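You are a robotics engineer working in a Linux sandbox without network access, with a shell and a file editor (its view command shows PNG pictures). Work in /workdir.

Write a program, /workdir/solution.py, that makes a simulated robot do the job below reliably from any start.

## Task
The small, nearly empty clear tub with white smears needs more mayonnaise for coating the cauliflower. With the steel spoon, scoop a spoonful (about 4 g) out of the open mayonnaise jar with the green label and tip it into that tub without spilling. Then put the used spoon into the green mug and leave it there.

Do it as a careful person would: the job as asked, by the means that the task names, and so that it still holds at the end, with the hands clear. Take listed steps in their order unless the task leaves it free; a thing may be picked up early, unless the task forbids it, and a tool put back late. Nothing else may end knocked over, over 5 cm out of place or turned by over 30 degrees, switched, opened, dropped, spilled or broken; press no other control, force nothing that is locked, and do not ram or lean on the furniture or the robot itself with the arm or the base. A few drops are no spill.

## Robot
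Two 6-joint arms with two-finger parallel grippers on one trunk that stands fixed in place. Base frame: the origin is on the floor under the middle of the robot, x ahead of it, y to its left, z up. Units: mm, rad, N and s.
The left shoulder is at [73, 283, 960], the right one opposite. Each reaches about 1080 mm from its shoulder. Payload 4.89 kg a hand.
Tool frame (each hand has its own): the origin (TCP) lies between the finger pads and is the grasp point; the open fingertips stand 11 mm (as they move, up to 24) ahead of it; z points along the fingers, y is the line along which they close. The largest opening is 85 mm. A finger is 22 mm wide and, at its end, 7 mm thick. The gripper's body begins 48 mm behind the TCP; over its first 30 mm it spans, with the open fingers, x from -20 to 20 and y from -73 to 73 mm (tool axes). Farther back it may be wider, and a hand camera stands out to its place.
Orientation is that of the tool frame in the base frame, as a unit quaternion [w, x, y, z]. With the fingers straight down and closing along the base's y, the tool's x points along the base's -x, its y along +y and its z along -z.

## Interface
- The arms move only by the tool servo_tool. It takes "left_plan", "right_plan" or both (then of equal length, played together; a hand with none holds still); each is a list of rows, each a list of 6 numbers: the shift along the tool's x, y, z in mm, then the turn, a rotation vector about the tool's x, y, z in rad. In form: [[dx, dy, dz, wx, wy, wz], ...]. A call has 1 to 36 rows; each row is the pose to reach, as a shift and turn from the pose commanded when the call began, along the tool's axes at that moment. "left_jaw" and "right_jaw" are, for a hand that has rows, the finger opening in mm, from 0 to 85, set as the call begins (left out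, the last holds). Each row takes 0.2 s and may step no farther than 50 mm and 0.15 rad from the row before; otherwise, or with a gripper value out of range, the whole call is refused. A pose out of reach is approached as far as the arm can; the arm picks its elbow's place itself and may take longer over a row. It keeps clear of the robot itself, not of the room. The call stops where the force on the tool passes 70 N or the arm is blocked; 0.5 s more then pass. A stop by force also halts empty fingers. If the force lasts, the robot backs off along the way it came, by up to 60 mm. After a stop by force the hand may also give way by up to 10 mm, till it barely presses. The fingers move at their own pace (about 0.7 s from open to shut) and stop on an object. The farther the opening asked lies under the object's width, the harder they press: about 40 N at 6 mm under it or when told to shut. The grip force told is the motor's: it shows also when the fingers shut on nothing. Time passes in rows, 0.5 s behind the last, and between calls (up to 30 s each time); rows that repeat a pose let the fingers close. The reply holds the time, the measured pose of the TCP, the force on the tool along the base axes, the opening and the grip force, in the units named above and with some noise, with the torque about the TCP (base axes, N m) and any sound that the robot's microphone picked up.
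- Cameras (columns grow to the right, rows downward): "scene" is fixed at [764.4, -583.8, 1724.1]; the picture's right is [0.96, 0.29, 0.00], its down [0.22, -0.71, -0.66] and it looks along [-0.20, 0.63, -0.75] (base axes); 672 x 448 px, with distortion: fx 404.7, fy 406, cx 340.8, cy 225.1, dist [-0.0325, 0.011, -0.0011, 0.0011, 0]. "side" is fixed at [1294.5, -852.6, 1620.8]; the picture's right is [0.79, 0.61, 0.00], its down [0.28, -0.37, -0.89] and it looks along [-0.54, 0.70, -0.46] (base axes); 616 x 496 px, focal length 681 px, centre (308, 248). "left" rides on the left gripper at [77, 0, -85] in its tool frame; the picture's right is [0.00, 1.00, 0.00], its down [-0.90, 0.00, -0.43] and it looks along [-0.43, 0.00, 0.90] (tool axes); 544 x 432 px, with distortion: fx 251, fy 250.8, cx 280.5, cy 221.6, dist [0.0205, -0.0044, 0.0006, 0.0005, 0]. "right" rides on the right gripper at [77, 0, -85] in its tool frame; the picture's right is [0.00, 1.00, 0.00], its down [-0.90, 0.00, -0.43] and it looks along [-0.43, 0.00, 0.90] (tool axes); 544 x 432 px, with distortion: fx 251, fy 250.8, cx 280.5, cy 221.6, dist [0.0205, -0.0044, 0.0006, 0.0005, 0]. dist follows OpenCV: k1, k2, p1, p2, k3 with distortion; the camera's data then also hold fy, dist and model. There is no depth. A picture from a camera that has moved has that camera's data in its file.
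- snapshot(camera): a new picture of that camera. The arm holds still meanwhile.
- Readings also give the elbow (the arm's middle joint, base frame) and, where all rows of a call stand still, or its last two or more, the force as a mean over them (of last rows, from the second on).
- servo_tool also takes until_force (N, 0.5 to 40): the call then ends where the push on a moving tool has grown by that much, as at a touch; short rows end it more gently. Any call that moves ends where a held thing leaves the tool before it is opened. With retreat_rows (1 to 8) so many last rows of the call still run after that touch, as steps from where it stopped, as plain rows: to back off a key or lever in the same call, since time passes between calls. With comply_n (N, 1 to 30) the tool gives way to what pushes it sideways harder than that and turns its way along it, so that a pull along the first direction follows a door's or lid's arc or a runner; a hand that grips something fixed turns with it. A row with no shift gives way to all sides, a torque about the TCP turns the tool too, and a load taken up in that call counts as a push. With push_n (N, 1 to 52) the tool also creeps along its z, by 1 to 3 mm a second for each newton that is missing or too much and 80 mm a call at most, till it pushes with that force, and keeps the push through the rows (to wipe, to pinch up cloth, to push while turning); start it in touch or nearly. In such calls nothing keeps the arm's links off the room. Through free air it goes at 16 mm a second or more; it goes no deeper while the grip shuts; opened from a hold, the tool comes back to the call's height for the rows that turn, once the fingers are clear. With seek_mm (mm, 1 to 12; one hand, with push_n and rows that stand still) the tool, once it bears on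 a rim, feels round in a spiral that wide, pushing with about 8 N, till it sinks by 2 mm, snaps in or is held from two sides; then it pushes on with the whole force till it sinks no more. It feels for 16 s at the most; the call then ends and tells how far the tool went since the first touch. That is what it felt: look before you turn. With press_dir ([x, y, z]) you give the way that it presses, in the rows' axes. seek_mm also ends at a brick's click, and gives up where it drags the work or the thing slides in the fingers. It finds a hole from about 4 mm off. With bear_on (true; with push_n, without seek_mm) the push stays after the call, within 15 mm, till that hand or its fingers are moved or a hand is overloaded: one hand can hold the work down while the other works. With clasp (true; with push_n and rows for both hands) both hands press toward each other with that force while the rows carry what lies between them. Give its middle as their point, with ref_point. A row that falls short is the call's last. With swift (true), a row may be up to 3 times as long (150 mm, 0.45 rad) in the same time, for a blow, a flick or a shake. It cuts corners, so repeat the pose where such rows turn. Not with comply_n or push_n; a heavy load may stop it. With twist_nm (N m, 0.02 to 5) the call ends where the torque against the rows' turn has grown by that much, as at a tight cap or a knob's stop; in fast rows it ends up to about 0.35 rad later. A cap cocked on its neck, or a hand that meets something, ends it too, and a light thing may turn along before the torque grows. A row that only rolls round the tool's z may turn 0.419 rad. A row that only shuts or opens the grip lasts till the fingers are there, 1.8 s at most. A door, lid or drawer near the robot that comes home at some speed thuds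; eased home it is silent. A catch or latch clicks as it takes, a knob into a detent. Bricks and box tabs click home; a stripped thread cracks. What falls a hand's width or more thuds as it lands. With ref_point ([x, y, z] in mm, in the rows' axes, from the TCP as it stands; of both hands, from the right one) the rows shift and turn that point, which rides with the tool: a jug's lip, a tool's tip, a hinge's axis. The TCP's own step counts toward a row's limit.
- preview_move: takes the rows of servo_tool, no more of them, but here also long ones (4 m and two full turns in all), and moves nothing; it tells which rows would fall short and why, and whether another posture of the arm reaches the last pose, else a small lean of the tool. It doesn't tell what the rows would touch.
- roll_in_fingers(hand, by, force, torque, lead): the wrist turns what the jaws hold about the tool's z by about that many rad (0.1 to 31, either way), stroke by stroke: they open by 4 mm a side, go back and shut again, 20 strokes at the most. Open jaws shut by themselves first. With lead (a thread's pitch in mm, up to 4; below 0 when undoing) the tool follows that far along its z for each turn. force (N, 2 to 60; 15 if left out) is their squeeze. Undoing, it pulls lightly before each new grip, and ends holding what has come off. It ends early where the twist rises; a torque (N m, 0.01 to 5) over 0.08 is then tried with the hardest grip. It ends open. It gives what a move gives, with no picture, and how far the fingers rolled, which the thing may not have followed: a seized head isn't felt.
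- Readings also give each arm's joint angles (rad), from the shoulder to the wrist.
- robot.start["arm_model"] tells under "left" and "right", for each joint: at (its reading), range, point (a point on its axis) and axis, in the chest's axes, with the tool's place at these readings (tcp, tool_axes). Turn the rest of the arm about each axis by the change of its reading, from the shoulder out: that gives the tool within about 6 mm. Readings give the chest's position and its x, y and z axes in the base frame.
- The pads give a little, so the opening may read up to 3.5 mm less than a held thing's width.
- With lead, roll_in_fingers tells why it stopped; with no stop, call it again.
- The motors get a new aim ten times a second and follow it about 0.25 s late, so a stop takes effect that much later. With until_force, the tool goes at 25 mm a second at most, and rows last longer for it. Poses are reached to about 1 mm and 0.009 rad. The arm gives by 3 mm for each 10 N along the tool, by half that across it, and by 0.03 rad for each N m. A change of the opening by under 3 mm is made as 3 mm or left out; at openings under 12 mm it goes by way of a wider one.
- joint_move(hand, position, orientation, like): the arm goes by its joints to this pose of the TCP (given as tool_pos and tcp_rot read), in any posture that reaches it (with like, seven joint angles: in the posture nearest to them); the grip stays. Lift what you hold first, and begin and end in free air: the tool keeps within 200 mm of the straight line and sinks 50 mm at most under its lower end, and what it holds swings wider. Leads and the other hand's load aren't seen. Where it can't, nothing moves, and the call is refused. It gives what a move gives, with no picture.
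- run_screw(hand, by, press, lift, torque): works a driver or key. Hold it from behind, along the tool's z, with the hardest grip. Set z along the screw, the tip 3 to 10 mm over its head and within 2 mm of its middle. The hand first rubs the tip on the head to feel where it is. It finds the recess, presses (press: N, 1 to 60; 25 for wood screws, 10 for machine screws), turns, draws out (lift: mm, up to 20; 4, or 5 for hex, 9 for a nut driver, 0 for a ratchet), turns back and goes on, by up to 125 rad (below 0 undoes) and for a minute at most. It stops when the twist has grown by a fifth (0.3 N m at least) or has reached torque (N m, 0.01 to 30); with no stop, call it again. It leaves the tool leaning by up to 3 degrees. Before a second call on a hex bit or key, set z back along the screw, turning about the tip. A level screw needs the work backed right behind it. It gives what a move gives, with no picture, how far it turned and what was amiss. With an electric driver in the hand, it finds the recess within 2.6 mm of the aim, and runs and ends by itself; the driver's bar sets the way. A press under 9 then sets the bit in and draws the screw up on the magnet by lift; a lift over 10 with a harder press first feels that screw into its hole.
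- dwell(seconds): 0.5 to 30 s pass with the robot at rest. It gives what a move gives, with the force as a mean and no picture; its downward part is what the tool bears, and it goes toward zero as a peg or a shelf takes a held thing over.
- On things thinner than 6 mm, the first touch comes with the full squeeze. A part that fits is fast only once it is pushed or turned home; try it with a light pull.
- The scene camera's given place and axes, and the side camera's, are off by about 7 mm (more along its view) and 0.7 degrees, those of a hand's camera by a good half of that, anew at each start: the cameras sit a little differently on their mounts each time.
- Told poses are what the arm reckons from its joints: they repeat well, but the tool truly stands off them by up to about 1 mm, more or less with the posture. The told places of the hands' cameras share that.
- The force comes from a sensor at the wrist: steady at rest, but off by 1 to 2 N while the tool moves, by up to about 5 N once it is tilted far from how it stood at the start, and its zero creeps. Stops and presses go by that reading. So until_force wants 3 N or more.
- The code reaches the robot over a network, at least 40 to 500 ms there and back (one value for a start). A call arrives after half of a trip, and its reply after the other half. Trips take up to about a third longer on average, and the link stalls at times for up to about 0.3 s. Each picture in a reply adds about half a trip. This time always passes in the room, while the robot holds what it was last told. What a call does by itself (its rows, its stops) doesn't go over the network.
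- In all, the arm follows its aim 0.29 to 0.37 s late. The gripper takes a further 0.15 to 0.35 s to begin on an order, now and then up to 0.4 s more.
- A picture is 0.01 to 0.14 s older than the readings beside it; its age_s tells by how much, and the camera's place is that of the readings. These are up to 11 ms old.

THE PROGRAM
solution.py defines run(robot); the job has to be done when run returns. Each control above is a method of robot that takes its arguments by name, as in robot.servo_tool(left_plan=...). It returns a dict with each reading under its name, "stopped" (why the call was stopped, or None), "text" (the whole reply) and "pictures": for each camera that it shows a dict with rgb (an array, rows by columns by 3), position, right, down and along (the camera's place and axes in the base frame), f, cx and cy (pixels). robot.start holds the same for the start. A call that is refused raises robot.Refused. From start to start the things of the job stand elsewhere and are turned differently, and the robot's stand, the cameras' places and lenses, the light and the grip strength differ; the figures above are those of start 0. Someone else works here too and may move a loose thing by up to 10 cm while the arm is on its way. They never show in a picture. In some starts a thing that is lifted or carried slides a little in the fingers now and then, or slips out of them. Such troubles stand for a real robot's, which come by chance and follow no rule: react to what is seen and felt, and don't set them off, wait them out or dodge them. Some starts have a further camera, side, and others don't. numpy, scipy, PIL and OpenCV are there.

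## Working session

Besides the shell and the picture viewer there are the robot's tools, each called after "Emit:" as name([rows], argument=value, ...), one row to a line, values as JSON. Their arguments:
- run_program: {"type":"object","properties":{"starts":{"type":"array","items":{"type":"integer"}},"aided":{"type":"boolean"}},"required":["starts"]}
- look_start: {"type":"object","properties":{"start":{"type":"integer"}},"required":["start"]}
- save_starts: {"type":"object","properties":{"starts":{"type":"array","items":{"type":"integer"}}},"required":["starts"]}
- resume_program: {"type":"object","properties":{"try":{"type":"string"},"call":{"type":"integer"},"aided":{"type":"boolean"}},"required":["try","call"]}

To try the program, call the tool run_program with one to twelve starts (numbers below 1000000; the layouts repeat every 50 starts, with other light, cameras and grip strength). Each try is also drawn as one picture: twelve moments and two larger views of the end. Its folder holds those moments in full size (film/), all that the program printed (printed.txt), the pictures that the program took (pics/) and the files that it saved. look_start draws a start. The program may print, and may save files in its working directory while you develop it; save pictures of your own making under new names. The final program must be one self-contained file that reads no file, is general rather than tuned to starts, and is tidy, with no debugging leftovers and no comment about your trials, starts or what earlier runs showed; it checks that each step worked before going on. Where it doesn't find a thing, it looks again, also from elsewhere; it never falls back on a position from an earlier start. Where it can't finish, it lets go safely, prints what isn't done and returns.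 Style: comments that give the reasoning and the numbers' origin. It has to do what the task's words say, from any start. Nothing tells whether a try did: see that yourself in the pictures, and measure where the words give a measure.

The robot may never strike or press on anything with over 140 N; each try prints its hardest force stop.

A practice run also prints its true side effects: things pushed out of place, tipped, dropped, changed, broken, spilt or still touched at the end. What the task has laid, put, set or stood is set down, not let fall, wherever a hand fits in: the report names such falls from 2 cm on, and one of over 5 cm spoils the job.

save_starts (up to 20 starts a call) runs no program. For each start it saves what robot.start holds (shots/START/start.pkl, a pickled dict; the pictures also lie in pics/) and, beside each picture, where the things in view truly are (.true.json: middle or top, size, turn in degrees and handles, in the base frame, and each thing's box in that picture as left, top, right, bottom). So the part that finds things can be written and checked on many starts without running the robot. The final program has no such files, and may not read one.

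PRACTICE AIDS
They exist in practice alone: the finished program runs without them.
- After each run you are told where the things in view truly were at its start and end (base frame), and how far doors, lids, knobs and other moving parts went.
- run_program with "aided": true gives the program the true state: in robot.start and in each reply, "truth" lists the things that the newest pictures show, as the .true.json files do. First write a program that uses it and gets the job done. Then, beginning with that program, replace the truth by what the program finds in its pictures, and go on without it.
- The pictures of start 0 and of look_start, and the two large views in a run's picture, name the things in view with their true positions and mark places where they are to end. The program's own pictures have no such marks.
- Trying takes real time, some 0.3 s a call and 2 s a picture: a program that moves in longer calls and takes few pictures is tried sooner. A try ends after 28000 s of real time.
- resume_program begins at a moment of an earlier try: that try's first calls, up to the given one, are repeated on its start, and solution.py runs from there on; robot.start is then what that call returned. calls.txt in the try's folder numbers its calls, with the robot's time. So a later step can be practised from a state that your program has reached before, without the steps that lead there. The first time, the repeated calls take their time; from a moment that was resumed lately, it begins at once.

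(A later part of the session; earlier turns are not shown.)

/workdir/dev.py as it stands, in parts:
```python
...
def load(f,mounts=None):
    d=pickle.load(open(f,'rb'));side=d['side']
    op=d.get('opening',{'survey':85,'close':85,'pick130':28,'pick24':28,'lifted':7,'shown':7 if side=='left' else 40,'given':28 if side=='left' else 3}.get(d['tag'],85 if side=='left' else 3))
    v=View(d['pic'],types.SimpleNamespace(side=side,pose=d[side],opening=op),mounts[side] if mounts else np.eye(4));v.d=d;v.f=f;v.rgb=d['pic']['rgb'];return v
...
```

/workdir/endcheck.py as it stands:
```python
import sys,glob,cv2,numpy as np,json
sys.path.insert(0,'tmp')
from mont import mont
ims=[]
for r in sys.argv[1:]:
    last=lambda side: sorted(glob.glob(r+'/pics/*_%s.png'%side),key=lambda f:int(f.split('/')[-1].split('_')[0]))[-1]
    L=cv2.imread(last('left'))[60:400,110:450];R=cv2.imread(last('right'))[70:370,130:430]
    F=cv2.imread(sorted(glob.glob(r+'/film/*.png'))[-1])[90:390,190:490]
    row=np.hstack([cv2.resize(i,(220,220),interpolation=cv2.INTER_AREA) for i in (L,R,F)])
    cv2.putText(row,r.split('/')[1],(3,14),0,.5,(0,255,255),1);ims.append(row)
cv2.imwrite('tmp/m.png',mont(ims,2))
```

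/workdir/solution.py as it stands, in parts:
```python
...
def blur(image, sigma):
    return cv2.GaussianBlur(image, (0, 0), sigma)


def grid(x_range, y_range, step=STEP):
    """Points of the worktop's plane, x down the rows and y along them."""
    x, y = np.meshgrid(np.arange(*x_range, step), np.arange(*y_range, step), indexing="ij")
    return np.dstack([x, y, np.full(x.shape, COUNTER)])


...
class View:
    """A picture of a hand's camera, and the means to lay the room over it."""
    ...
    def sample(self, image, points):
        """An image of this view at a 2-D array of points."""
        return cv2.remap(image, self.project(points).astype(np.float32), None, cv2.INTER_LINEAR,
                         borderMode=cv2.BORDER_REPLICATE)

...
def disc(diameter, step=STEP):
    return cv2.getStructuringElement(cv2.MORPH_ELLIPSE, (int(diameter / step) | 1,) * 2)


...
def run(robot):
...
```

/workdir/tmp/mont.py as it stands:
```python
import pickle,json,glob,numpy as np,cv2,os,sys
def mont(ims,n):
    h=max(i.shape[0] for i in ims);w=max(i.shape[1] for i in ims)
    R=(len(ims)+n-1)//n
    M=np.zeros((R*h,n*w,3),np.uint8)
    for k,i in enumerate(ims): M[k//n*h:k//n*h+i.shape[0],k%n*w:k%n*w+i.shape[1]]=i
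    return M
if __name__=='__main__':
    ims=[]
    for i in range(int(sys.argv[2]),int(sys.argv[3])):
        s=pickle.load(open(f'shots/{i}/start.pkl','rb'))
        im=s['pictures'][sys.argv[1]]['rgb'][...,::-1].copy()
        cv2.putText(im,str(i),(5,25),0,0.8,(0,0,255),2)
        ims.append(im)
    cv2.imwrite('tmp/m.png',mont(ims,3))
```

```bash
cd /workdir; sed -n 900,1354p solution.py
```

```text
    def still_there(self, name):
        """A last look with the spoon's hand; a thing that has been moved is found again."""
        room = self.room
        before = room.things[name]
        seen, score = fit_rim([self.look(self.right)], name, before)
        # One view places a rim to 3 mm.
        if score > room.least[name] and distance(seen, before) < 5:
            return True
        self.find_again(name)
        if distance(room.things[name], before) < 5:
            room.missed(name)
        return False

    def find_again(self, name):
        """Lift the spoon clear and look for a thing round its last place, till it has been seen from close by."""
        right, room = self.right, self.room
        self.rest(self.left)
        views = []
        for _ in range(3):
            right.go(shifted(right.pose, 60 * UP), step=20)
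            before = room.place(name)
            views = views[:1] + self.views_of(self.left, before + 80 * UP, 250, (-45, 45))
            views.insert(0, self.look(right))
            self.rest(self.left)
            if room.find(views, name, before) and (name != "jar" or np.linalg.norm(room.place(name) - before) < 30):
                return
        raise Trouble("cannot find the %s again" % name)

    # ----------------------------------------------------------------- picking up

    def pick_pose(self):
        """Fingers astride the neck with their tips on the worktop, and the hand clear of the rest."""
        place = np.r_[apply(self.spoon, NECK)[:2], COUNTER]
        choices = itertools.product(rad([0, -7, 7]), rad([0, -15, 15, -30, 30]), rad([0, -8, 8, -16, 16]))
        best, best_gap = None, 0.0
        for turn, lean, sway in sorted(choices, key=lambda c: abs(c[0]) + abs(c[1]) + 3 * abs(c[2])):
            T = pose(yaw=heading_of(self.spoon), roll=sway) @ hand_down((0, 0, 0), turn, lean)
            corners = apply(T, [[x, y, FINGERTIP] for x in (-11, 11) for y in (-21, 21)])
            T = shifted(T, place - apply(T, (0, 0, FINGERTIP - 8)) * (1, 1, 0) - corners[:, 2].min() * UP)
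            found = self.clearance(self.left, [shifted(T, h * UP) for h in (0, 40, 80, 130)], low=True)
            if found > best_gap + 3:
                best, best_gap = T, found
            if found > 15:
                break
        if best is None:
            raise Trouble("the left hand cannot get at the spoon")
        return best

    def pick_up(self):
        """The left hand pinches the spoon's neck, with a look at two heights on the way down."""
        left, low = self.left, self.pick_pose()
        self.travel(left, shifted(low, 130 * UP), jaw=PICK_JAW)
        for height in (130, 24):
            left.go(shifted(low, height * UP), step=24)
            seen = fit_lying_spoon([self.look(left)], self.spoon)
            if seen is None:
                raise SpoonLost("the spoon is not where it was")
            low = shifted(low, (apply(seen, NECK) - apply(self.spoon, NECK)) * (1, 1, 0))
            self.spoon = seen
        # The fingertips feel for the worktop, and then stand just off it.
        left.move(shifted(low, 18 * UP), shifted(low, -4 * UP), step=3, until_force=4)
        if left.pose[2, 3] > low[2, 3] + 4:
            raise SpoonLost("the fingers came down on something")
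        left.go(shifted(left.pose, 3.5 * UP))
        left.set_jaw(0)
        if not 3 < left.opening < 13:    # the neck is 5 to 7 mm wide
            raise SpoonLost("the fingers missed the spoon")
        # The pads turn the neck into line with them, and centre it.
        askew = np.arcsin(left.pose[:3, 1] @ self.spoon[:3, 0])
        self.grip = inv(left.pose) @ self.spoon @ pose(NECK, askew) @ pose(-NECK)
        self.grip[1, 3] -= apply(self.grip, NECK)[1]
        left.holding = True
        left.go(shifted(left.pose, CARRY_HEIGHT * UP), step=4)

    # ----------------------------------------------------------------- handing over

    def viewpoint(self, spoon, choices):
        """The first pose on a clear way to the handle from which the right hand sees the offered spoon; or None."""
        right, giver = self.right, self.body(self.left, self.hand_for(spoon))
        for rise, swing, lift, away in choices:
            T = (spoon @ pose((-10, 0, 8), roll=-rad(rise)) @ pose(yaw=rad(swing), pitch=rad(lift))
                 @ axes_pose((0, 0, 0), -Y, X) @ pose(-CAMERA_AT - away * CAMERA_ALONG))
            if (self.clearance(right, [T], [giver]) > 20 and self.route(right, right.pose, T, giver, 12)
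                    and self.route(right, T, spoon @ inv(hold_pose()) @ BACK, giver, 12)):
                return T
        return None

    def can_take(self, spoon, margin):
        """Whether the right hand gets at the spoon that the left holds in this pose, with some mm to spare."""
        taker, giver = spoon @ inv(hold_pose()), self.hand_for(spoon)
        giving = [giver, giver @ pose((0, 0, -LET_GO - margin))]
        taking = [taker @ pose((0, 0, margin / 2)), taker @ BACK]
        return (self.clearance(self.left, giving) > margin / 2
                and self.clearance(self.right, taking, [self.left.balls(giver) + (0, 0, 0, margin)]) > margin)

    def meetings(self):
        """Poses to offer the spoon in, nearest first: bowl low over free worktop, handle up toward the right hand."""
        left, room = self.left, self.room
        here, choices = apply(left.pose @ self.grip, (0, 0, 0)), []
        for pitch in (28, 38, 48):
            tilted = pose(pitch=rad(pitch))
            tilted = shifted(tilted, (COUNTER + 10 - apply(tilted, SPOON_BODY)[:, 2].min()) * UP)
            for x, y, turn in itertools.product(range(75, 200, 30), range(-160, 600, 40), range(-70, 60, 15)):
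                place = (room.edge + x, y, 0)
                spoon = pose(place, self.right.heading_to(place) + rad(turn)) @ tilted
                roll = left.roll(self.hand_for(spoon))
                if abs(roll) < ROLL_LIMIT - 0.06:
                    # Counted as mm of way: turning, nearness to the borders, an odd heading and a steep pitch.
                    choices.append((np.hypot(*(place - here)[:2]) + 60 * abs(roll - left.roll(left.pose))
                                    + 2 * abs(x - 135) + 1.5 * abs(turn - 10) + 8 * pitch, spoon))
        for _, spoon in sorted(choices, key=lambda choice: choice[0]):
            balls = placed(spoon, SPOON_BALLS)
            if (room.gap(balls, low=True) > 30 and room.clutter_distance(balls).min() > 35
                    and self.can_take(spoon, 16) and self.viewpoint(spoon, FROM_ASIDE) is not None):
                yield spoon

    def low_way(self, goal):
        """The left hand's poses that glide the level spoon to the goal's place and heading, or None."""
        left, room = self.left, self.room
        start = left.pose @ self.grip
        here, there = start[:3, 3], np.r_[goal[:2, 3], start[2, 3]]
        short = (heading_of(goal) - heading_of(start) + np.pi) % (2 * np.pi) - np.pi

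        def room_for(spoon):
            body = apply(spoon, SPOON_BODY[::3])
            return min(12, room.gap(np.c_[body, np.zeros(len(body))], low=True), room.clutter_distance(body).min())
        # Neither the spoon nor the hand may come much nearer to anything than they are already.
        least_room, least_gap = room_for(start) - 1, min(10, self.clearance(left, [left.pose], low=True) - 1)
        # The turn can go either way round, and before, with or after the shift.
        for turn, (shifting, turning) in itertools.product(
                (short, short - 2 * np.pi * np.sign(short)),
                (((0, 1), (0, 1)), ((0, 1, 1), (0, 0, 1)), ((0, 0, 1), (0, 1, 1)))):
            count = 2 * int(max(np.linalg.norm(there - here) / 25, abs(turn) / 0.12) + 1)
            knots, parts = np.linspace(0, 1, len(shifting)), np.linspace(0, 1, count + 1)
            spoons = [pose(here + shift * (there - here), turn * turned) @ pose(-here) @ start
                      for shift, turned in zip(np.interp(parts, knots, shifting), np.interp(parts, knots, turning))]
            hands = [self.hand_for(S) for S in spoons]
            if (np.abs(np.diff([left.roll(T) for T in hands])).max() < 1
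                    and min(map(room_for, spoons[1::2])) > least_room
                    and self.clearance(left, hands[1::2], low=True) > least_gap):
                return hands[2::2]
        return None

    def offer(self):
        """The left hand brings the spoon to where the right can take it. Gives the spoon's pose."""
        left, found = self.left, []
        for spoon in itertools.islice(self.meetings(), 25):
            found.append(spoon)
            way = self.low_way(spoon)
            if way:
                left.go(*way)
                left.go(self.hand_for(spoon), step=10, pivot=apply(self.grip, BOWL))
                return spoon
        if not found:
            raise Trouble("no place where both hands reach the spoon")
        left.go(shifted(left.pose, 30 * UP), step=15)
        self.travel(left, shifted(self.hand_for(found[0]), 25 * UP), step=25)
        left.go(self.hand_for(found[0]), step=10)
        return found[0]

    def measure_pinch(self):
        """The right camera shows the handle and the left one the bowl. Gives the spoon's pose."""
        left, right, views = self.left, self.right, []
        for choices in (FROM_ABOVE, FROM_ASIDE):
            T = self.viewpoint(left.pose @ self.grip, choices)
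            if T is not None:
                self.travel(right, T, jaw=TAKE_JAW)
                views.append(self.look(right))
                views[-1].screen = left.pose
        spoon = fit_pinched_spoon(views + [self.look(left)], left.pose @ self.grip) if views else None
        if spoon is None:
            raise SpoonLost("cannot see how the spoon sits in the left hand")
        self.grip = inv(left.pose) @ spoon
        return spoon

    def hand_over(self):
        """The right hand takes the handle's end in line with its fingers, which makes the spoon a long tool."""
        left, right = self.left, self.right
        offered = self.offered = self.offer()
        spoon = self.measure_pinch()
        if not self.can_take(spoon, 8):
            left.go(self.hand_for(offered), step=10, pivot=apply(self.grip, BOWL))
            spoon = self.measure_pinch()
            if not self.can_take(spoon, 4):
                raise SpoonLost("the spoon hangs askew in the left hand")
        taker = spoon @ inv(hold_pose())
        self.travel(right, taker @ BACK)
        right.go(taker, step=15)
        right.set_jaw(0)
        if not 1.5 < right.opening < 6:    # the curved handle holds the pads 3.5 mm apart
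            raise SpoonLost("the right hand missed the handle")
        left.holding = False
        left.set_jaw(PICK_JAW)
        self.grip, right.holding = hold_pose(), True
        left.go(left.pose @ pose((0, 0, -LET_GO)), step=20)
        self.rest(left)
        right.go(shifted(right.pose @ pose((0, 0, -30)), 30 * UP), step=15)

    def release(self):
        """Both hands let go and draw back; a spoon that is still held is first set down."""
        left, right = self.left, self.right
        if not right.holding:
            right.set_jaw(TAKE_JAW)
            if right.pose[2, 3] < 1100:
                right.go(right.pose @ BACK, step=20)
        for arm in (right, left):
            if arm.holding:
                if arm is right:
                    self.bring(shifted(self.offered, 30 * UP))
                spoon = arm.pose @ self.grip
                # The right hand's body keeps the handle from lying flat.
                pitch = rad(25) if arm is right else 0.0
                spoon = spoon_with(BOWL, np.r_[apply(spoon, BOWL)[:2], COUNTER + 32], heading_of(spoon), pitch)
                arm.holding = False
                arm.move(self.hand_for(spoon), self.hand_for(shifted(spoon, -25 * UP)), step=5, until_force=4)
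                arm.set_jaw(PICK_JAW)
                arm.go(arm.pose @ BACK, step=20)
        left.set_jaw(max(PICK_JAW, left.opening))
        if left.pose[2, 3] < 1040:
            left.go(shifted(left.pose, (1040 - left.pose[2, 3]) * UP), step=25)

    # ----------------------------------------------------------------- working with the spoon

    def view_bowl(self):
        """The left camera looks into the bowl, which also shows how the spoon sits. Gives the grams on it."""
        right = self.right
        outline = spoon_outline(first=-40)
        # The fingers' opening already tells that the spoon is there, so later looks may ask for less.
        for turn, least in ((-40, 1.0), (10, 0.85), (-80, 0.7), (-40, 0.7)):
            spoon = right.pose @ self.grip
            view = self.view_of(self.left, apply(spoon, DOLLOP - 8 * X), 150, turn)
            if view is None:
                continue
            # Between the pads the spoon can only shift and turn in its own plane.
            pivot = apply(inv(self.grip), (0, 0, 0))
            guesses = [spoon @ pose(pivot, yaw) @ pose(-pivot) for yaw in rad([0, -6, 6])]
            spoon, score = best_fit([view], outline, guesses, (4, 2, 0.3, 1, 0.2, 2), pivot)
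            if score > least * LEAST_SCORE["spoon"]:
                tool = inv(spoon) @ right.pose
                self.grip = hold_pose(*tool[:2, 3], np.arctan2(tool[1, 2], tool[0, 2]))
                return grams_on(view, spoon)
        raise Trouble("cannot see the spoon's bowl")

    def working_heading(self, name, way):
        """The spoon's heading at which the right arm best clears everything on a way."""
        best, best_gap = None, 0.0
        for turn in rad([0, -15, 15, -30, 30, -45, 45]):
            heading = self.right.heading_to(self.room.place(name)) + turn
            found = self.clearance(self.right, [self.hand_for(S) for S in way(heading)])
            if found > best_gap + 3:
                best, best_gap = heading, found
            if found > 25:
                break
        if best is None:
            raise Trouble("the %s is out of the right arm's reach" % name)
        return best

    def steer(self, *spoons, **options):
        """Take the spoon through these poses, its bowl on straight lines. True if it felt a touch."""
        self.make_way(spoons)
        move = self.right.move if "until_force" in options else self.right.go
        return bool(move(*map(self.hand_for, spoons), pivot=apply(self.grip, BOWL), **options))

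    def bring(self, spoon):
        """Take the spoon across the worktop and down into a pose."""
        right = self.right
        if distance(right.pose @ self.grip, spoon) > 5:
            self.rest(self.left)
            right.go(shifted(right.pose, 20 * UP), step=10)
            self.travel(right, self.hand_for(shifted(spoon, 20 * UP)), step=20)
        self.steer(spoon, step=10)

    def in_jar(self, heading, pitch, height):
        place = self.room.place("jar") + (JAR_RIM - COUNTER + height) * UP
        return spoon_with(BOWL, place + centring_offset(rad(pitch), height) * level(heading), heading, rad(pitch))

    def over_jar(self, heading):
        """The bowl nearly level just over the mouth, so that drips go back in."""
        place = self.room.place("jar") + (JAR_RIM - COUNTER + 22) * UP
        return spoon_with(DOLLOP, place + 8 * level(heading), heading, rad(18))

    def jar_way(self, heading):
        """The poses of a scoop that ask most of the arm."""
        return [self.over_jar(heading)] + [self.in_jar(heading, *step) for step in (DIG[2], DIG[-1], RISE[2], HOVER)]

    def dig(self, heading, depth):
        """One stroke through the mayonnaise, some mm deeper than usual. False if the jar was not in its place."""
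        right = self.right
        self.steer(self.in_jar(heading, *HOVER), step=20)
        if not self.still_there("jar"):
            return False
        stroke = ([self.in_jar(heading, pitch, height - depth) for pitch, height in DIG]
                  + [self.in_jar(heading, *step) for step in RISE] + [self.over_jar(heading)])
        self.make_way(stroke[::4] + stroke[-1:])
        if self.steer(self.in_jar(heading, *IN_MOUTH), step=5, until_force=5):
            self.steer(self.in_jar(heading, *HOVER), step=10)
            self.find_again("jar")
            return False
        self.loaded = True
        stopped = right.play([row_to(right.pose, self.hand_for(S)).tolist() for S in stroke + stroke[-1:]])
        if stopped:
            raise Trouble(stopped)
        return True

    def tip_back(self, heading):
        """Roll the bowl over in the jar's mouth; a steeper pitch would take the arm to the end of its reach."""
        upright = self.in_jar(heading, 56, 5)
        rolled = upright @ pose(BOWL, roll=rad(POURING)) @ pose(-BOWL)
        self.steer(self.in_jar(heading, *HOVER), upright, rolled, step=15)
        self.robot.dwell(seconds=3)
        self.loaded = False
        self.steer(upright, self.in_jar(heading, *HOVER), self.over_jar(heading), step=15)

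    def scoop(self):
        """Dig till the spoon holds a dollop of the right size; a wrong one goes back into the jar."""
        depth = 0.0
        for attempt in range(16):
            heading = self.working_heading("jar", self.jar_way)
            self.bring(self.over_jar(heading))
            self.view_bowl()
            if not self.dig(heading, depth):
                continue
            grams = self.view_bowl()
            # Like strokes differ by a gram or more, so a good one may take several; in the end a fair one does.
            if abs(grams - WANTED) < TOLERANCE + 0.2 * max(0, attempt - 8):
                return
            self.tip_back(heading)
            depth = np.clip(depth + 0.5 * np.clip((WANTED - grams) / GRAMS_PER_MM, -4, 4), -8, 6)
        raise Trouble("cannot get a spoonful of the right size")

    def over_tub(self, heading):
        """The way down into the tub and on to pouring, with the tip over its middle."""
        middle = self.room.place("tub") + 5 * level(heading)
        return [spoon_with(TIP, middle + height * UP, heading, rad(pitch))
                for pitch, height in ((15, 140), (25, 85), (45, 45), (POURING, 28))]

    def tip_out(self):
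        """The dollop must be on the spoon over the tub, and gone from it after pouring there."""
        for _ in range(5):
            high, shown, *pour = self.over_tub(self.working_heading("tub", self.over_tub))
            self.bring(high)
            self.steer(shown, step=15)
            if not self.still_there("tub"):
                continue
            if not self.view_bowl():
                print("The dollop was lost on the way to the tub.")
                self.loaded = False
                return
            self.steer(pour[0], step=10)
            if not self.still_there("tub"):
                continue
            for wait in (3, 8, 15):
                self.steer(*pour, step=10)
                self.robot.dwell(seconds=wait)
                self.served = True
                self.steer(pour[0], shown, step=15)
                if not self.view_bowl():
                    self.loaded = False
                    return
            self.served = False
            raise Trouble("the dollop sticks to the spoon")
        raise Trouble("the tub does not stay in its place")

    def in_mug(self, heading, pitch, height, ahead):
        return spoon_with(TIP, self.room.place("mug") + height * UP + ahead * level(heading), heading, rad(pitch))

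    def into_mug(self, heading):
        """The way in, steep, with the tip going to the far side of the bottom."""
        return [self.in_mug(heading, *step) for step in ((45, 140, 5), (72, 115, 5), (72, 60, 10), (70, 20, 18))]

    def stands_in_mug(self, heading):
        """Whether the handle shows over the mug's rim, leaning the way it was left."""
        handle = SPOON_OUTLINE[SPOON_OUTLINE[:, 0, 0] < 20]
        guesses = [self.in_mug(heading + turn, 55, 10, 22) for turn in rad([0, -20, 20])]
        for turn in (0, 50, -50):
            view = self.view_of(self.right, self.room.place("mug") + 110 * UP, 220, turn)
            if view and best_fit([view], handle, guesses, (3, 3, 2, 8, 3, 4), TIP)[1] > LEAST_SCORE["spoon"]:
                return True
        return False

    def put_in_mug(self):
        """Stand the spoon's tip on the mug's bottom, lean the handle toward the rim and let go."""
        right = self.right
        for _ in range(5):
            heading = self.working_heading("mug", self.into_mug)
            high, above, *inside = self.into_mug(heading)
            self.bring(high)
            self.steer(above, step=25)
            if not self.still_there("mug"):
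                continue
            self.steer(*inside, self.in_mug(heading, 70, -5, 18), step=5, until_force=4)
            height = apply(right.pose @ self.grip, TIP)[2] - COUNTER
            if height > 25:    # the bottom is 7 mm thick, so the tip met something else
                self.steer(above, step=10)
                self.find_again("mug")
                continue
            self.steer(self.in_mug(heading, 62, height + 2, 18), step=6)
            right.holding = False
            right.set_jaw(TAKE_JAW)
            right.go(right.pose @ pose((0, 0, -110)), step=15)
            if not self.stands_in_mug(heading):
                raise SpoonLost("the spoon does not show in the mug")
            self.put_away = True
            return
        raise Trouble("cannot get the spoon into the mug")

    # ----------------------------------------------------------------- the whole

    def serve(self):
        for _ in range(3):
            self.scoop()
            self.tip_out()
            if self.served:
                return
        raise Trouble("the dollop does not stay on the spoon")

    def work(self):
        """Do what is still to do; where the spoon gets away, find it and take it again."""
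        self.survey()
        for _ in range(12):
            try:
                self.rest(self.right)
                self.pick_up()
                self.hand_over()
                if not self.served:
                    self.serve()
                self.put_in_mug()
                return
            except SpoonLost as lost:
                print("Taking the spoon again: %s." % lost)
                self.loaded = False
                self.release()
                self.rest(self.right)
                self.find_spoon()
        raise Trouble("cannot keep hold of the spoon")

    def wind_up(self):
        """Leave things safe: a spoon that is still held goes into the mug or onto the worktop, the hands go clear."""
        steps = [self.put_in_mug] * self.right.holding + [self.release] * (not self.put_away)
        for step in steps + [lambda: self.rest(self.left), lambda: self.rest(self.right)]:
            with contextlib.suppress(Trouble, self.robot.Refused):
                step()


def run(robot):
    job = Job(robot)
    try:
        job.work()
    except (Trouble, robot.Refused) as trouble:
        print("Stopped: %s." % trouble)
    job.wind_up()
    if not job.served:
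        print("Not done: no mayonnaise has gone into the tub.")
    if not job.put_away:
        print("Not done: the spoon is not in the mug.")
```

```bash
cd /workdir; python endcheck.py runs/039_*; ls -la tmp/m.png; cat runs/039_start201/printed.txt
```

```text
-rw-r--r-- 1 agent agent 1582691 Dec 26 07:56 tmp/m.png
```

View /workdir/tmp/m.png

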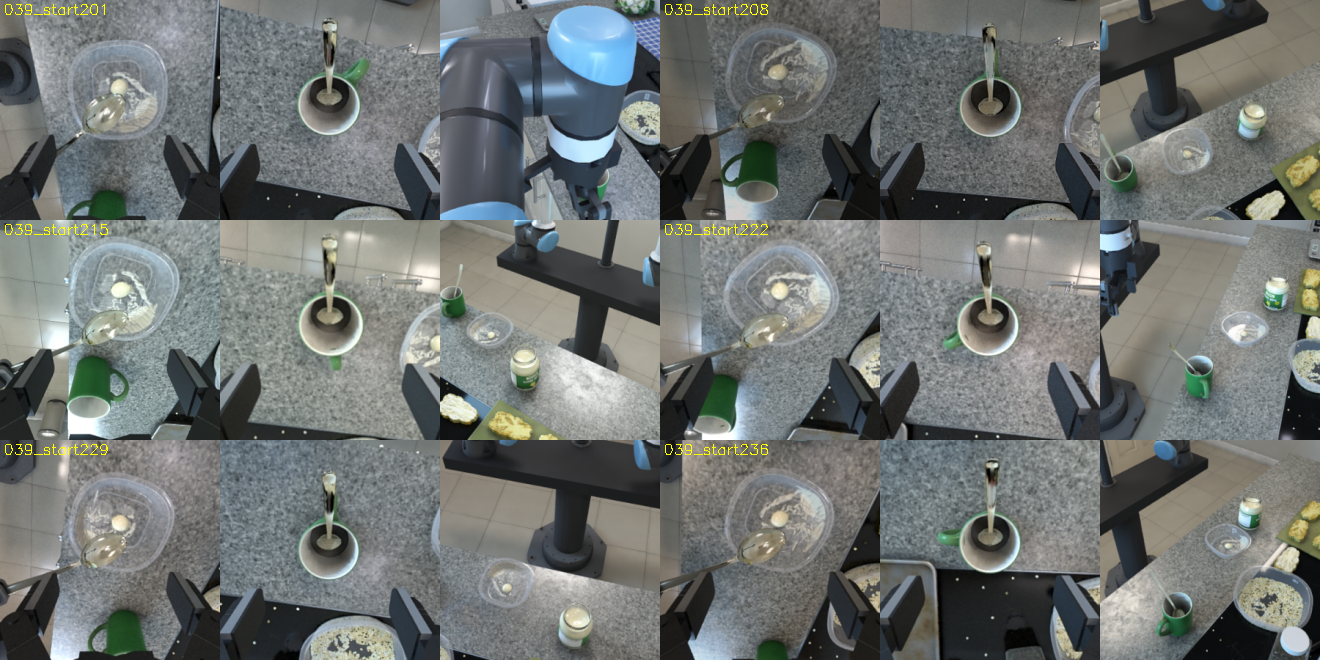

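Emit:
run_program(starts=[40,41,42,43,44,45,46,47,48,49])

```text
start 40: the program ran to its end; ended at 270 s after 98 calls; force stops 0; side effects: none; picture: runs/040_start40/film.png
truly, at the start (base frame, mm): spoon middle [736.0, 455.0, 909.0], turned -85.0 degrees; vegan mayonnaise jar middle [812.0, 91.0, 963.0], turned -149.0 degrees; mayonnaise tub middle [700.0, -122.0, 920.0], turned -6.0 degrees; mug middle [759.0, -361.0, 947.0], turned 67.0 degrees
truly, at the end (base frame, mm): spoon middle [719.0, -378.0, 988.0], turned 4.0 degrees; vegan mayonnaise jar middle [812.0, 91.0, 963.0], turned -149.0 degrees; mayonnaise tub middle [700.0, -122.0, 920.0], turned -6.0 degrees; mug middle [759.0, -361.0, 947.0], turned 67.0 degrees
truly, parts that move: kitchen scale tare button slides from 0 (shut) to 2 (open) mm: -0 at the start, -0 to -0 on the way, -0 at the end; top left drawer unit drawer slides from 0 (shut) to 475 (open) mm: 0 at the start, 0 to 0 on the way, 0 at the end; second left drawer unit drawer slides from 0 (shut) to 475 (open) mm: 0 at the start, 0 to 0 on the way, 0 at the end; cooker oven dial turns from 0 (shut) to 260 (open) degrees: 0 at the start, 0 to 0 on the way, 0 at the end
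Taking the spoon again: the spoon is not where it was.

start 41: the program ran to its end; ended at 292 s after 112 calls; force stops 0; side effects: none; picture: runs/040_start41/film.png
truly, at the start (base frame, mm): spoon middle [593.0, 457.0, 909.0], turned -129.0 degrees; vegan mayonnaise jar middle [587.0, 183.0, 963.0], turned 36.0 degrees; mayonnaise tub middle [640.0, -4.0, 920.0], turned 105.0 degrees; mug middle [595.0, -327.0, 947.0], turned 57.0 degrees
truly, at the end (base frame, mm): spoon middle [558.0, -345.0, 982.0], turned 8.0 degrees; vegan mayonnaise jar middle [587.0, 183.0, 963.0], turned 36.0 degrees; mayonnaise tub middle [640.0, -4.0, 920.0], turned 105.0 degrees; mug middle [595.0, -327.0, 947.0], turned 57.0 degrees
truly, parts that move: kitchen scale tare button slides from 0 (shut) to 2 (open) mm: -0 at the start, -0 to -0 on the way, -0 at the end; top left drawer unit drawer slides from 0 (shut) to 475 (open) mm: 0 at the start, 0 to 0 on the way, 0 at the end; second left drawer unit drawer slides from 0 (shut) to 475 (open) mm: 0 at the start, 0 to 0 on the way, 0 at the end; cooker oven dial turns from 0 (shut) to 260 (open) degrees: 0 at the start, 0 to 0 on the way, 0 at the end
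Taking the spoon again: the spoon is not where it was.

start 42: the program ran to its end; ended at 302 s after 112 calls; force stops 0; side effects: none; picture: runs/040_start42/film.png
truly, at the start (base frame, mm): spoon middle [627.0, 259.0, 909.0], turned -162.0 degrees; vegan mayonnaise jar middle [625.0, 56.0, 963.0], turned -84.0 degrees; mayonnaise tub middle [669.0, -183.0, 920.0], turned 106.0 degrees; mug middle [699.0, -411.0, 947.0], turned 35.0 degrees
truly, at the end (base frame, mm): spoon middle [651.0, -422.0, 988.0], turned 4.0 degrees; vegan mayonnaise jar middle [625.0, 56.0, 963.0], turned -84.0 degrees; mayonnaise tub middle [669.0, -183.0, 920.0], turned 106.0 degrees; mug middle [699.0, -411.0, 947.0], turned 35.0 degrees
truly, parts that move: kitchen scale tare button slides from 0 (shut) to 2 (open) mm: -0 at the start, -0 to -0 on the way, -0 at the end; top left drawer unit drawer slides from 0 (shut) to 475 (open) mm: 0 at the start, 0 to 0 on the way, 0 at the end; cooker oven dial turns from 0 (shut) to 260 (open) degrees: 0 at the start, 0 to 0 on the way, 0 at the end; second left drawer unit drawer slides from 0 (shut) to 475 (open) mm: 0 at the start, 0 to 0 on the way, 0 at the end
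Taking the spoon again: the spoon is not where it was.

start 43: the program ran to its end; ended at 395 s after 128 calls; force stops 0; side effects: none; picture: runs/040_start43/film.png
truly, at the start (base frame, mm): spoon middle [728.0, 453.0, 909.0], turned 67.0 degrees; vegan mayonnaise jar middle [658.0, 110.0, 963.0], turned 67.0 degrees; mayonnaise tub middle [693.0, -109.0, 920.0], turned -150.0 degrees; mug middle [662.0, -285.0, 947.0], turned -10.0 degrees
truly, at the end (base frame, mm): spoon middle [618.0, -288.0, 982.0], turned 14.0 degrees; vegan mayonnaise jar middle [658.0, 110.0, 963.0], turned 67.0 degrees; mayonnaise tub middle [693.0, -109.0, 920.0], turned -150.0 degrees; mug middle [662.0, -285.0, 947.0], turned -10.0 degrees
truly, parts that move: kitchen scale tare button slides from 0 (shut) to 2 (open) mm: -0 at the start, -0 to -0 on the way, -0 at the end; top left drawer unit drawer slides from 0 (shut) to 475 (open) mm: 0 at the start, 0 to 0 on the way, 0 at the end; cooker oven dial turns from 0 (shut) to 260 (open) degrees: 0 at the start, 0 to 0 on the way, 0 at the end; second left drawer unit drawer slides from 0 (shut) to 475 (open) mm: 0 at the start, 0 to 0 on the way, 0 at the end; third left drawer unit drawer slides from 0 (shut) to 475 (open) mm: 0 at the start, 0 to 0 on the way, 0 at the end

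start 44: the program ran to its end; ended at 236 s after 99 calls; force stops 0; side effects: none; picture: runs/040_start44/film.png
truly, at the start (base frame, mm): spoon middle [679.0, 416.0, 909.0], turned -161.0 degrees; vegan mayonnaise jar middle [724.0, 201.0, 963.0], turned 60.0 degrees; mayonnaise tub middle [719.0, -96.0, 920.0], turned 81.0 degrees; mug middle [740.0, -346.0, 947.0], turned 119.0 degrees
truly, at the end (base frame, mm): spoon middle [715.0, -364.0, 989.0], turned 5.0 degrees; vegan mayonnaise jar middle [724.0, 201.0, 963.0], turned 60.0 degrees; mayonnaise tub middle [719.0, -96.0, 920.0], turned 81.0 degrees; mug middle [740.0, -346.0, 947.0], turned 119.0 degrees
truly, parts that move: kitchen scale tare button slides from 0 (shut) to 2 (open) mm: -0 at the start, -0 to -0 on the way, -0 at the end; top left drawer unit drawer slides from 0 (shut) to 475 (open) mm: 0 at the start, 0 to 0 on the way, 0 at the end; second left drawer unit drawer slides from 0 (shut) to 475 (open) mm: 0 at the start, 0 to 0 on the way, 0 at the end
Taking the spoon again: the spoon is not where it was.

start 45: the program ran to its end; ended at 384 s after 141 calls; force stops 0; side effects: none; picture: runs/040_start45/film.png
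truly, at the start (base frame, mm): spoon middle [691.0, 533.0, 909.0], turned -46.0 degrees; vegan mayonnaise jar middle [660.0, 120.0, 963.0], turned 130.0 degrees; mayonnaise tub middle [663.0, -87.0, 920.0], turned 106.0 degrees; mug middle [627.0, -274.0, 947.0], turned 32.0 degrees
truly, at the end (base frame, mm): spoon middle [579.0, -290.0, 988.0], turned 13.0 degrees; vegan mayonnaise jar middle [660.0, 120.0, 963.0], turned 130.0 degrees; mayonnaise tub middle [663.0, -87.0, 920.0], turned 106.0 degrees; mug middle [627.0, -274.0, 947.0], turned 33.0 degrees
truly, parts that move: kitchen scale tare button slides from 0 (shut) to 2 (open) mm: -0 at the start, -0 to -0 on the way, -0 at the end; top left drawer unit drawer slides from 0 (shut) to 475 (open) mm: 0 at the start, 0 to 0 on the way, 0 at the end; cooker oven dial turns from 0 (shut) to 260 (open) degrees: 0 at the start, 0 to 0 on the way, 0 at the end; cooker front right knob turns from 180 (shut) to 0 (open) degrees: 180 at the start, 180 to 180 on the way, 180 at the end
Taking the spoon again: the spoon is not where it was.

start 46: the program ran to its end; ended at 209 s after 86 calls; force stops 0; side effects: none; picture: runs/040_start46/film.png
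truly, at the start (base frame, mm): spoon middle [654.0, 456.0, 909.0], turned 162.0 degrees; vegan mayonnaise jar middle [584.0, 149.0, 963.0], turned -28.0 degrees; mayonnaise tub middle [655.0, -57.0, 920.0], turned 169.0 degrees; mug middle [593.0, -294.0, 947.0], turned 19.0 degrees
truly, at the end (base frame, mm): spoon middle [544.0, -307.0, 988.0], turned 13.0 degrees; vegan mayonnaise jar middle [584.0, 149.0, 963.0], turned -28.0 degrees; mayonnaise tub middle [655.0, -57.0, 920.0], turned 169.0 degrees; mug middle [593.0, -294.0, 947.0], turned 19.0 degrees
truly, parts that move: kitchen scale tare button slides from 0 (shut) to 2 (open) mm: -0 at the start, -0 to -0 on the way, -0 at the end; top left drawer unit drawer slides from 0 (shut) to 475 (open) mm: 0 at the start, 0 to 0 on the way, 0 at the end; cooker oven dial turns from 0 (shut) to 260 (open) degrees: 0 at the start, 0 to 0 on the way, 0 at the end

start 47: the program ran to its end; ended at 332 s after 119 calls; force stops 0; side effects: none; picture: runs/040_start47/film.png
truly, at the start (base frame, mm): spoon middle [639.0, 277.0, 909.0], turned -75.0 degrees; vegan mayonnaise jar middle [635.0, 102.0, 963.0], turned 88.0 degrees; mayonnaise tub middle [645.0, -160.0, 920.0], turned -97.0 degrees; mug middle [677.0, -434.0, 947.0], turned -2.0 degrees
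truly, at the end (base frame, mm): spoon middle [627.0, -432.0, 987.0], turned -1.0 degrees; vegan mayonnaise jar middle [635.0, 102.0, 963.0], turned 88.0 degrees; mayonnaise tub middle [645.0, -160.0, 920.0], turned -97.0 degrees; mug middle [677.0, -434.0, 947.0], turned -2.0 degrees
truly, parts that move: kitchen scale tare button slides from 0 (shut) to 2 (open) mm: -0 at the start, -0 to -0 on the way, -0 at the end; top left drawer unit drawer slides from 0 (shut) to 475 (open) mm: 0 at the start, 0 to 0 on the way, 0 at the end; cooker oven dial turns from 0 (shut) to 260 (open) degrees: 0 at the start, 0 to 0 on the way, 0 at the end
Taking the spoon again: the spoon slipped out of the left hand.

start 48: the program ran to its end; ended at 238 s after 86 calls; force stops 0; side effects: none; picture: runs/040_start48/film.png
truly, at the start (base frame, mm): spoon middle [723.0, 430.0, 909.0], turned -143.0 degrees; vegan mayonnaise jar middle [654.0, 173.0, 963.0], turned 150.0 degrees; mayonnaise tub middle [652.0, -55.0, 920.0], turned -118.0 degrees; mug middle [677.0, -347.0, 947.0], turned 104.0 degrees
truly, at the end (base frame, mm): spoon middle [647.0, -366.0, 988.0], turned 4.0 degrees; vegan mayonnaise jar middle [654.0, 173.0, 963.0], turned 150.0 degrees; mayonnaise tub middle [652.0, -55.0, 920.0], turned -118.0 degrees; mug middle [677.0, -347.0, 947.0], turned 104.0 degrees
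truly, parts that move: kitchen scale tare button slides from 0 (shut) to 2 (open) mm: -0 at the start, -0 to -0 on the way, -0 at the end; top left drawer unit drawer slides from 0 (shut) to 475 (open) mm: 0 at the start, 0 to 0 on the way, 0 at the end; second left drawer unit drawer slides from 0 (shut) to 475 (open) mm: 0 at the start, 0 to 0 on the way, 0 at the end; third left drawer unit drawer slides from 0 (shut) to 475 (open) mm: 0 at the start, 0 to 0 on the way, 0 at the end; cooker oven dial turns from 0 (shut) to 260 (open) degrees: 0 at the start, 0 to 0 on the way, 0 at the end

start 49: the program ran to its end; ended at 289 s after 115 calls; force stops 0; side effects: none; picture: runs/040_start49/film.png
truly, at the start (base frame, mm): spoon middle [691.0, 406.0, 909.0], turned 90.0 degrees; vegan mayonnaise jar middle [709.0, 210.0, 963.0], turned 150.0 degrees; mayonnaise tub middle [606.0, 9.0, 920.0], turned 28.0 degrees; mug middle [713.0, -163.0, 947.0], turned -7.0 degrees; big cauliflower slice middle [847.0, 359.0, 915.0], turned 82.0 degrees; narrow cauliflower slice middle [850.0, 218.0, 915.0], turned -82.0 degrees
truly, at the end (base frame, mm): spoon middle [670.0, -170.0, 983.0], turned 24.0 degrees; vegan mayonnaise jar middle [709.0, 210.0, 963.0], turned 150.0 degrees; mayonnaise tub middle [606.0, 9.0, 920.0], turned 28.0 degrees; mug middle [713.0, -163.0, 947.0], turned -7.0 degrees
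truly, parts that move: kitchen scale tare button slides from 0 (shut) to 2 (open) mm: -0 at the start, -0 to -0 on the way, -0 at the end; top left drawer unit drawer slides from 0 (shut) to 475 (open) mm: 0 at the start, 0 to 0 on the way, 0 at the end
```

```bash
cd /workdir; python endcheck.py runs/040_*; cat endcheck.py; ls runs/040_start40 runs/040_start40/pics | head -80
```

```text
import sys,glob,cv2,numpy as np,json
sys.path.insert(0,'tmp')
from mont import mont
ims=[]
for r in sys.argv[1:]:
    last=lambda side: sorted(glob.glob(r+'/pics/*_%s.png'%side),key=lambda f:int(f.split('/')[-1].split('_')[0]))[-1]
    L=cv2.imread(last('left'))[60:400,110:450];R=cv2.imread(last('right'))[70:370,130:430]
    F=cv2.imread(sorted(glob.glob(r+'/film/*.png'))[-1])[90:390,190:490]
    row=np.hstack([cv2.resize(i,(220,220),interpolation=cv2.INTER_AREA) for i in (L,R,F)])
    cv2.putText(row,r.split('/')[1],(3,14),0,.5,(0,255,255),1);ims.append(row)
cv2.imwrite('tmp/m.png',mont(ims,2))
runs/040_start40:
calls.txt
film
film.png
pics
printed.txt
solution.py

runs/040_start40/pics:
000_left.json
000_left.png
000_right.json
000_right.png
000_scene.json
000_scene.png
000_side.json
000_side.png
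004_right.json
004_right.png
006_right.json
006_right.png
009_right.json
009_right.png
011_right.json
011_right.png
014_right.json
014_right.png
016_left.json
016_left.png
019_left.json
019_left.png
021_left.json
021_left.png
024_left.json
024_left.png
026_left.json
026_left.png
032_left.json
032_left.png
034_left.json
034_left.png
041_left.json
041_left.png
043_left.json
043_left.png
047_left.json
047_left.png
050_left.json
050_left.png
061_right.json
061_right.png
063_right.json
063_right.png
064_left.json
064_left.png
080_left.json
080_left.png
083_right.json
083_right.png
089_left.json
089_left.png
096_right.json
096_right.png
098_left.json
098_left.png
101_right.json
101_right.png
108_left.json
108_left.png
115_right.json
115_right.png
122_right.json
122_right.png
```

View /workdir/tmp/m.png

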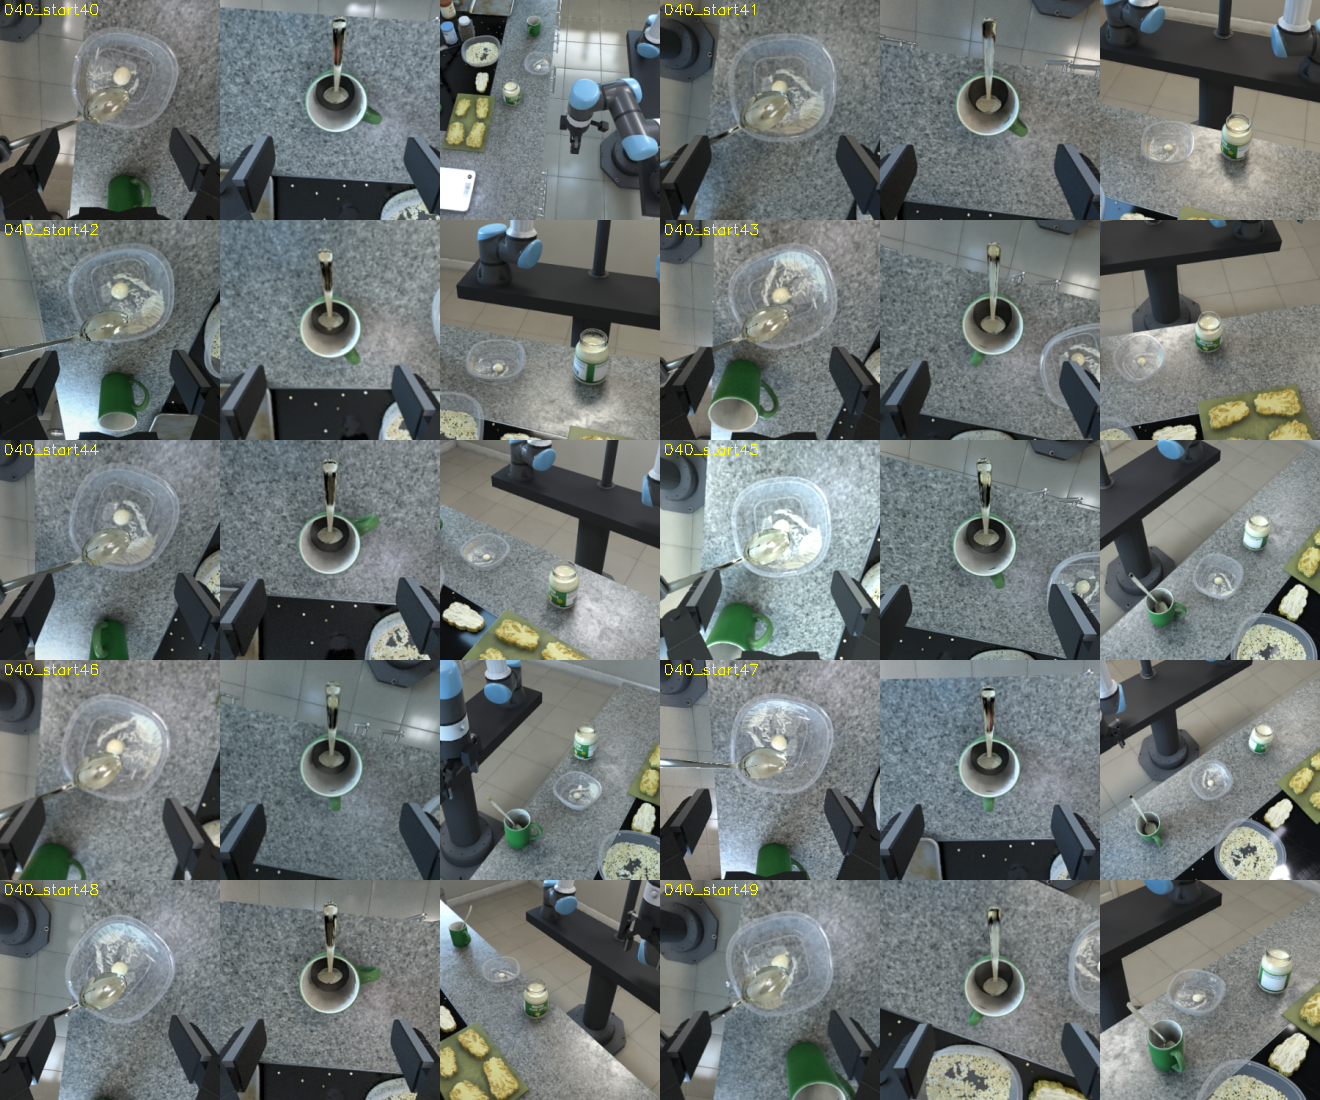

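```bash
cd /workdir; cat runs/040_start40/pics/108_left.json; echo; cat > measure_tub.py <<'EOF'
"""Width of the dollop in the tub, from the last left-hand picture of a run."""
import sys,glob,json,cv2,numpy as np
sys.path.insert(0,'tmp')
from mont import mont
import solution as S
TUB={40:(700,-122),41:(640,-4),42:(669,-183),43:(693,-109),44:(719,-96),45:(663,-87),46:(655,-57),47:(645,-160),48:(652,-55),49:(606,9),
     201:(716,-35),208:(689,-163),215:(713,-137),222:(755,-86),229:(723,-79),236:(736,-61)}
class A: side='left';pose=np.eye(4);opening=85
ims=[]
for r in sys.argv[1:]:
    n=int(r.split('start')[1])
    f=sorted(glob.glob(r+'/pics/*_left.png'),key=lambda f:int(f.split('/')[-1].split('_')[0]))[-1]
    p=json.load(open(f[:-4]+'.json'));img=cv2.imread(f);p['rgb']=img[...,::-1]
    v=S.View(p,A,np.eye(4))
    st=0.2
    g=S.grid((-32,32),(-32,32),st);g[...,:2]+=TUB[n];g[...,2]=908
    col=v.sample(img,g);grey=v.sample(v.grey,g)
    op=cv2.morphologyEx(grey,cv2.MORPH_OPEN,S.disc(7,st))
    sl=np.dstack([cv2.Sobel(S.blur(op,2.4),-1,dx,1-dx,scale=1/8) for dx in (1,0)])
    t=np.linspace(0,2*np.pi,48,endpoint=False);out=np.c_[np.cos(t),np.sin(t)]
    mids=np.stack(np.meshgrid(np.arange(70,250,2.),np.arange(70,250,2.)),-1).reshape(-1,2)
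    best=(-9,)
    for R in np.arange(8.5,14,.1):
        rim=np.float32(mids[:,None]+out*R/st)
        i=-(cv2.remap(sl,rim,None,cv2.INTER_LINEAR)*out).sum(2)
        s=(i/(abs(i)+0.01)).mean(1);k=s.argmax()
        if s[k]>best[0]:best=(s[k],R,mids[k])
    s,R,m=best
    print(n,'score %.2f width %.1f mm  -> %.1f g; %.0f mm off the tub middle'%(s,2*R,4*(2*R/21.7)**3,np.linalg.norm(m*st-32)))
    col=col.copy()
    for a in t[::2]:cv2.circle(col,tuple(np.int32(m+R/st*np.r_[np.cos(a),np.sin(a)])),1,(0,0,255),-1)
    cv2.putText(col,'%d  %.1f mm'%(n,2*R),(3,16),0,.55,(0,255,255),2);ims.append(col)
cv2.imwrite('tmp/m2.png',mont(ims,4))
EOF
python measure_tub.py runs/040_* runs/039_*; grep -rn "21.7\|density\|4 g" src/*.py x*.py e*.py t*.py 2>/dev/null | head
```

```text
{"position": [673.0, -49.9, 1163.7], "right": [0.9876, 0.157, -0.0055], "down": [0.1448, -0.8959, 0.4199], "along": [0.0609, -0.4155, -0.9075], "f": 251.0, "cx": 280.5, "cy": 221.6, "fy": 250.8, "dist": [0.0205, -0.0044, 0.0006, 0.0005, 0], "model": "radial", "age_s": 0.043}
40 score 0.71 width 27.8 mm  -> 8.4 g; 7 mm off the tub middle
41 score 0.57 width 18.6 mm  -> 2.5 g; 8 mm off the tub middle
42 score 0.75 width 27.0 mm  -> 7.7 g; 6 mm off the tub middle
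43 score 0.68 width 26.2 mm  -> 7.0 g; 8 mm off the tub middle
44 score 0.70 width 25.4 mm  -> 6.4 g; 7 mm off the tub middle
45 score 0.53 width 25.4 mm  -> 6.4 g; 9 mm off the tub middle
46 score 0.61 width 26.0 mm  -> 6.9 g; 5 mm off the tub middle
47 score 0.71 width 25.2 mm  -> 6.3 g; 4 mm off the tub middle
48 score 0.59 width 23.6 mm  -> 5.1 g; 4 mm off the tub middle
49 score 0.53 width 21.8 mm  -> 4.1 g; 11 mm off the tub middle
201 score 0.61 width 24.2 mm  -> 5.5 g; 4 mm off the tub middle
208 score 0.71 width 27.6 mm  -> 8.2 g; 6 mm off the tub middle
215 score 0.72 width 27.6 mm  -> 8.2 g; 5 mm off the tub middle
222 score 0.72 width 27.4 mm  -> 8.1 g; 3 mm off the tub middle
229 score 0.71 width 27.0 mm  -> 7.7 g; 3 mm off the tub middle
236 score 0.73 width 27.2 mm  -> 7.9 g; 4 mm off the tub middle
src/c_fit.py:267:    # A dollop's edge scores about 0.8, reflections in an empty bowl up to 0.55. A dollop of 4 g is 21.7 mm wide.
src/c_fit.py:268:    return 4.0 * (2 * radius * step / 21.7) ** 3 if score > 0.62 else 0.0
```

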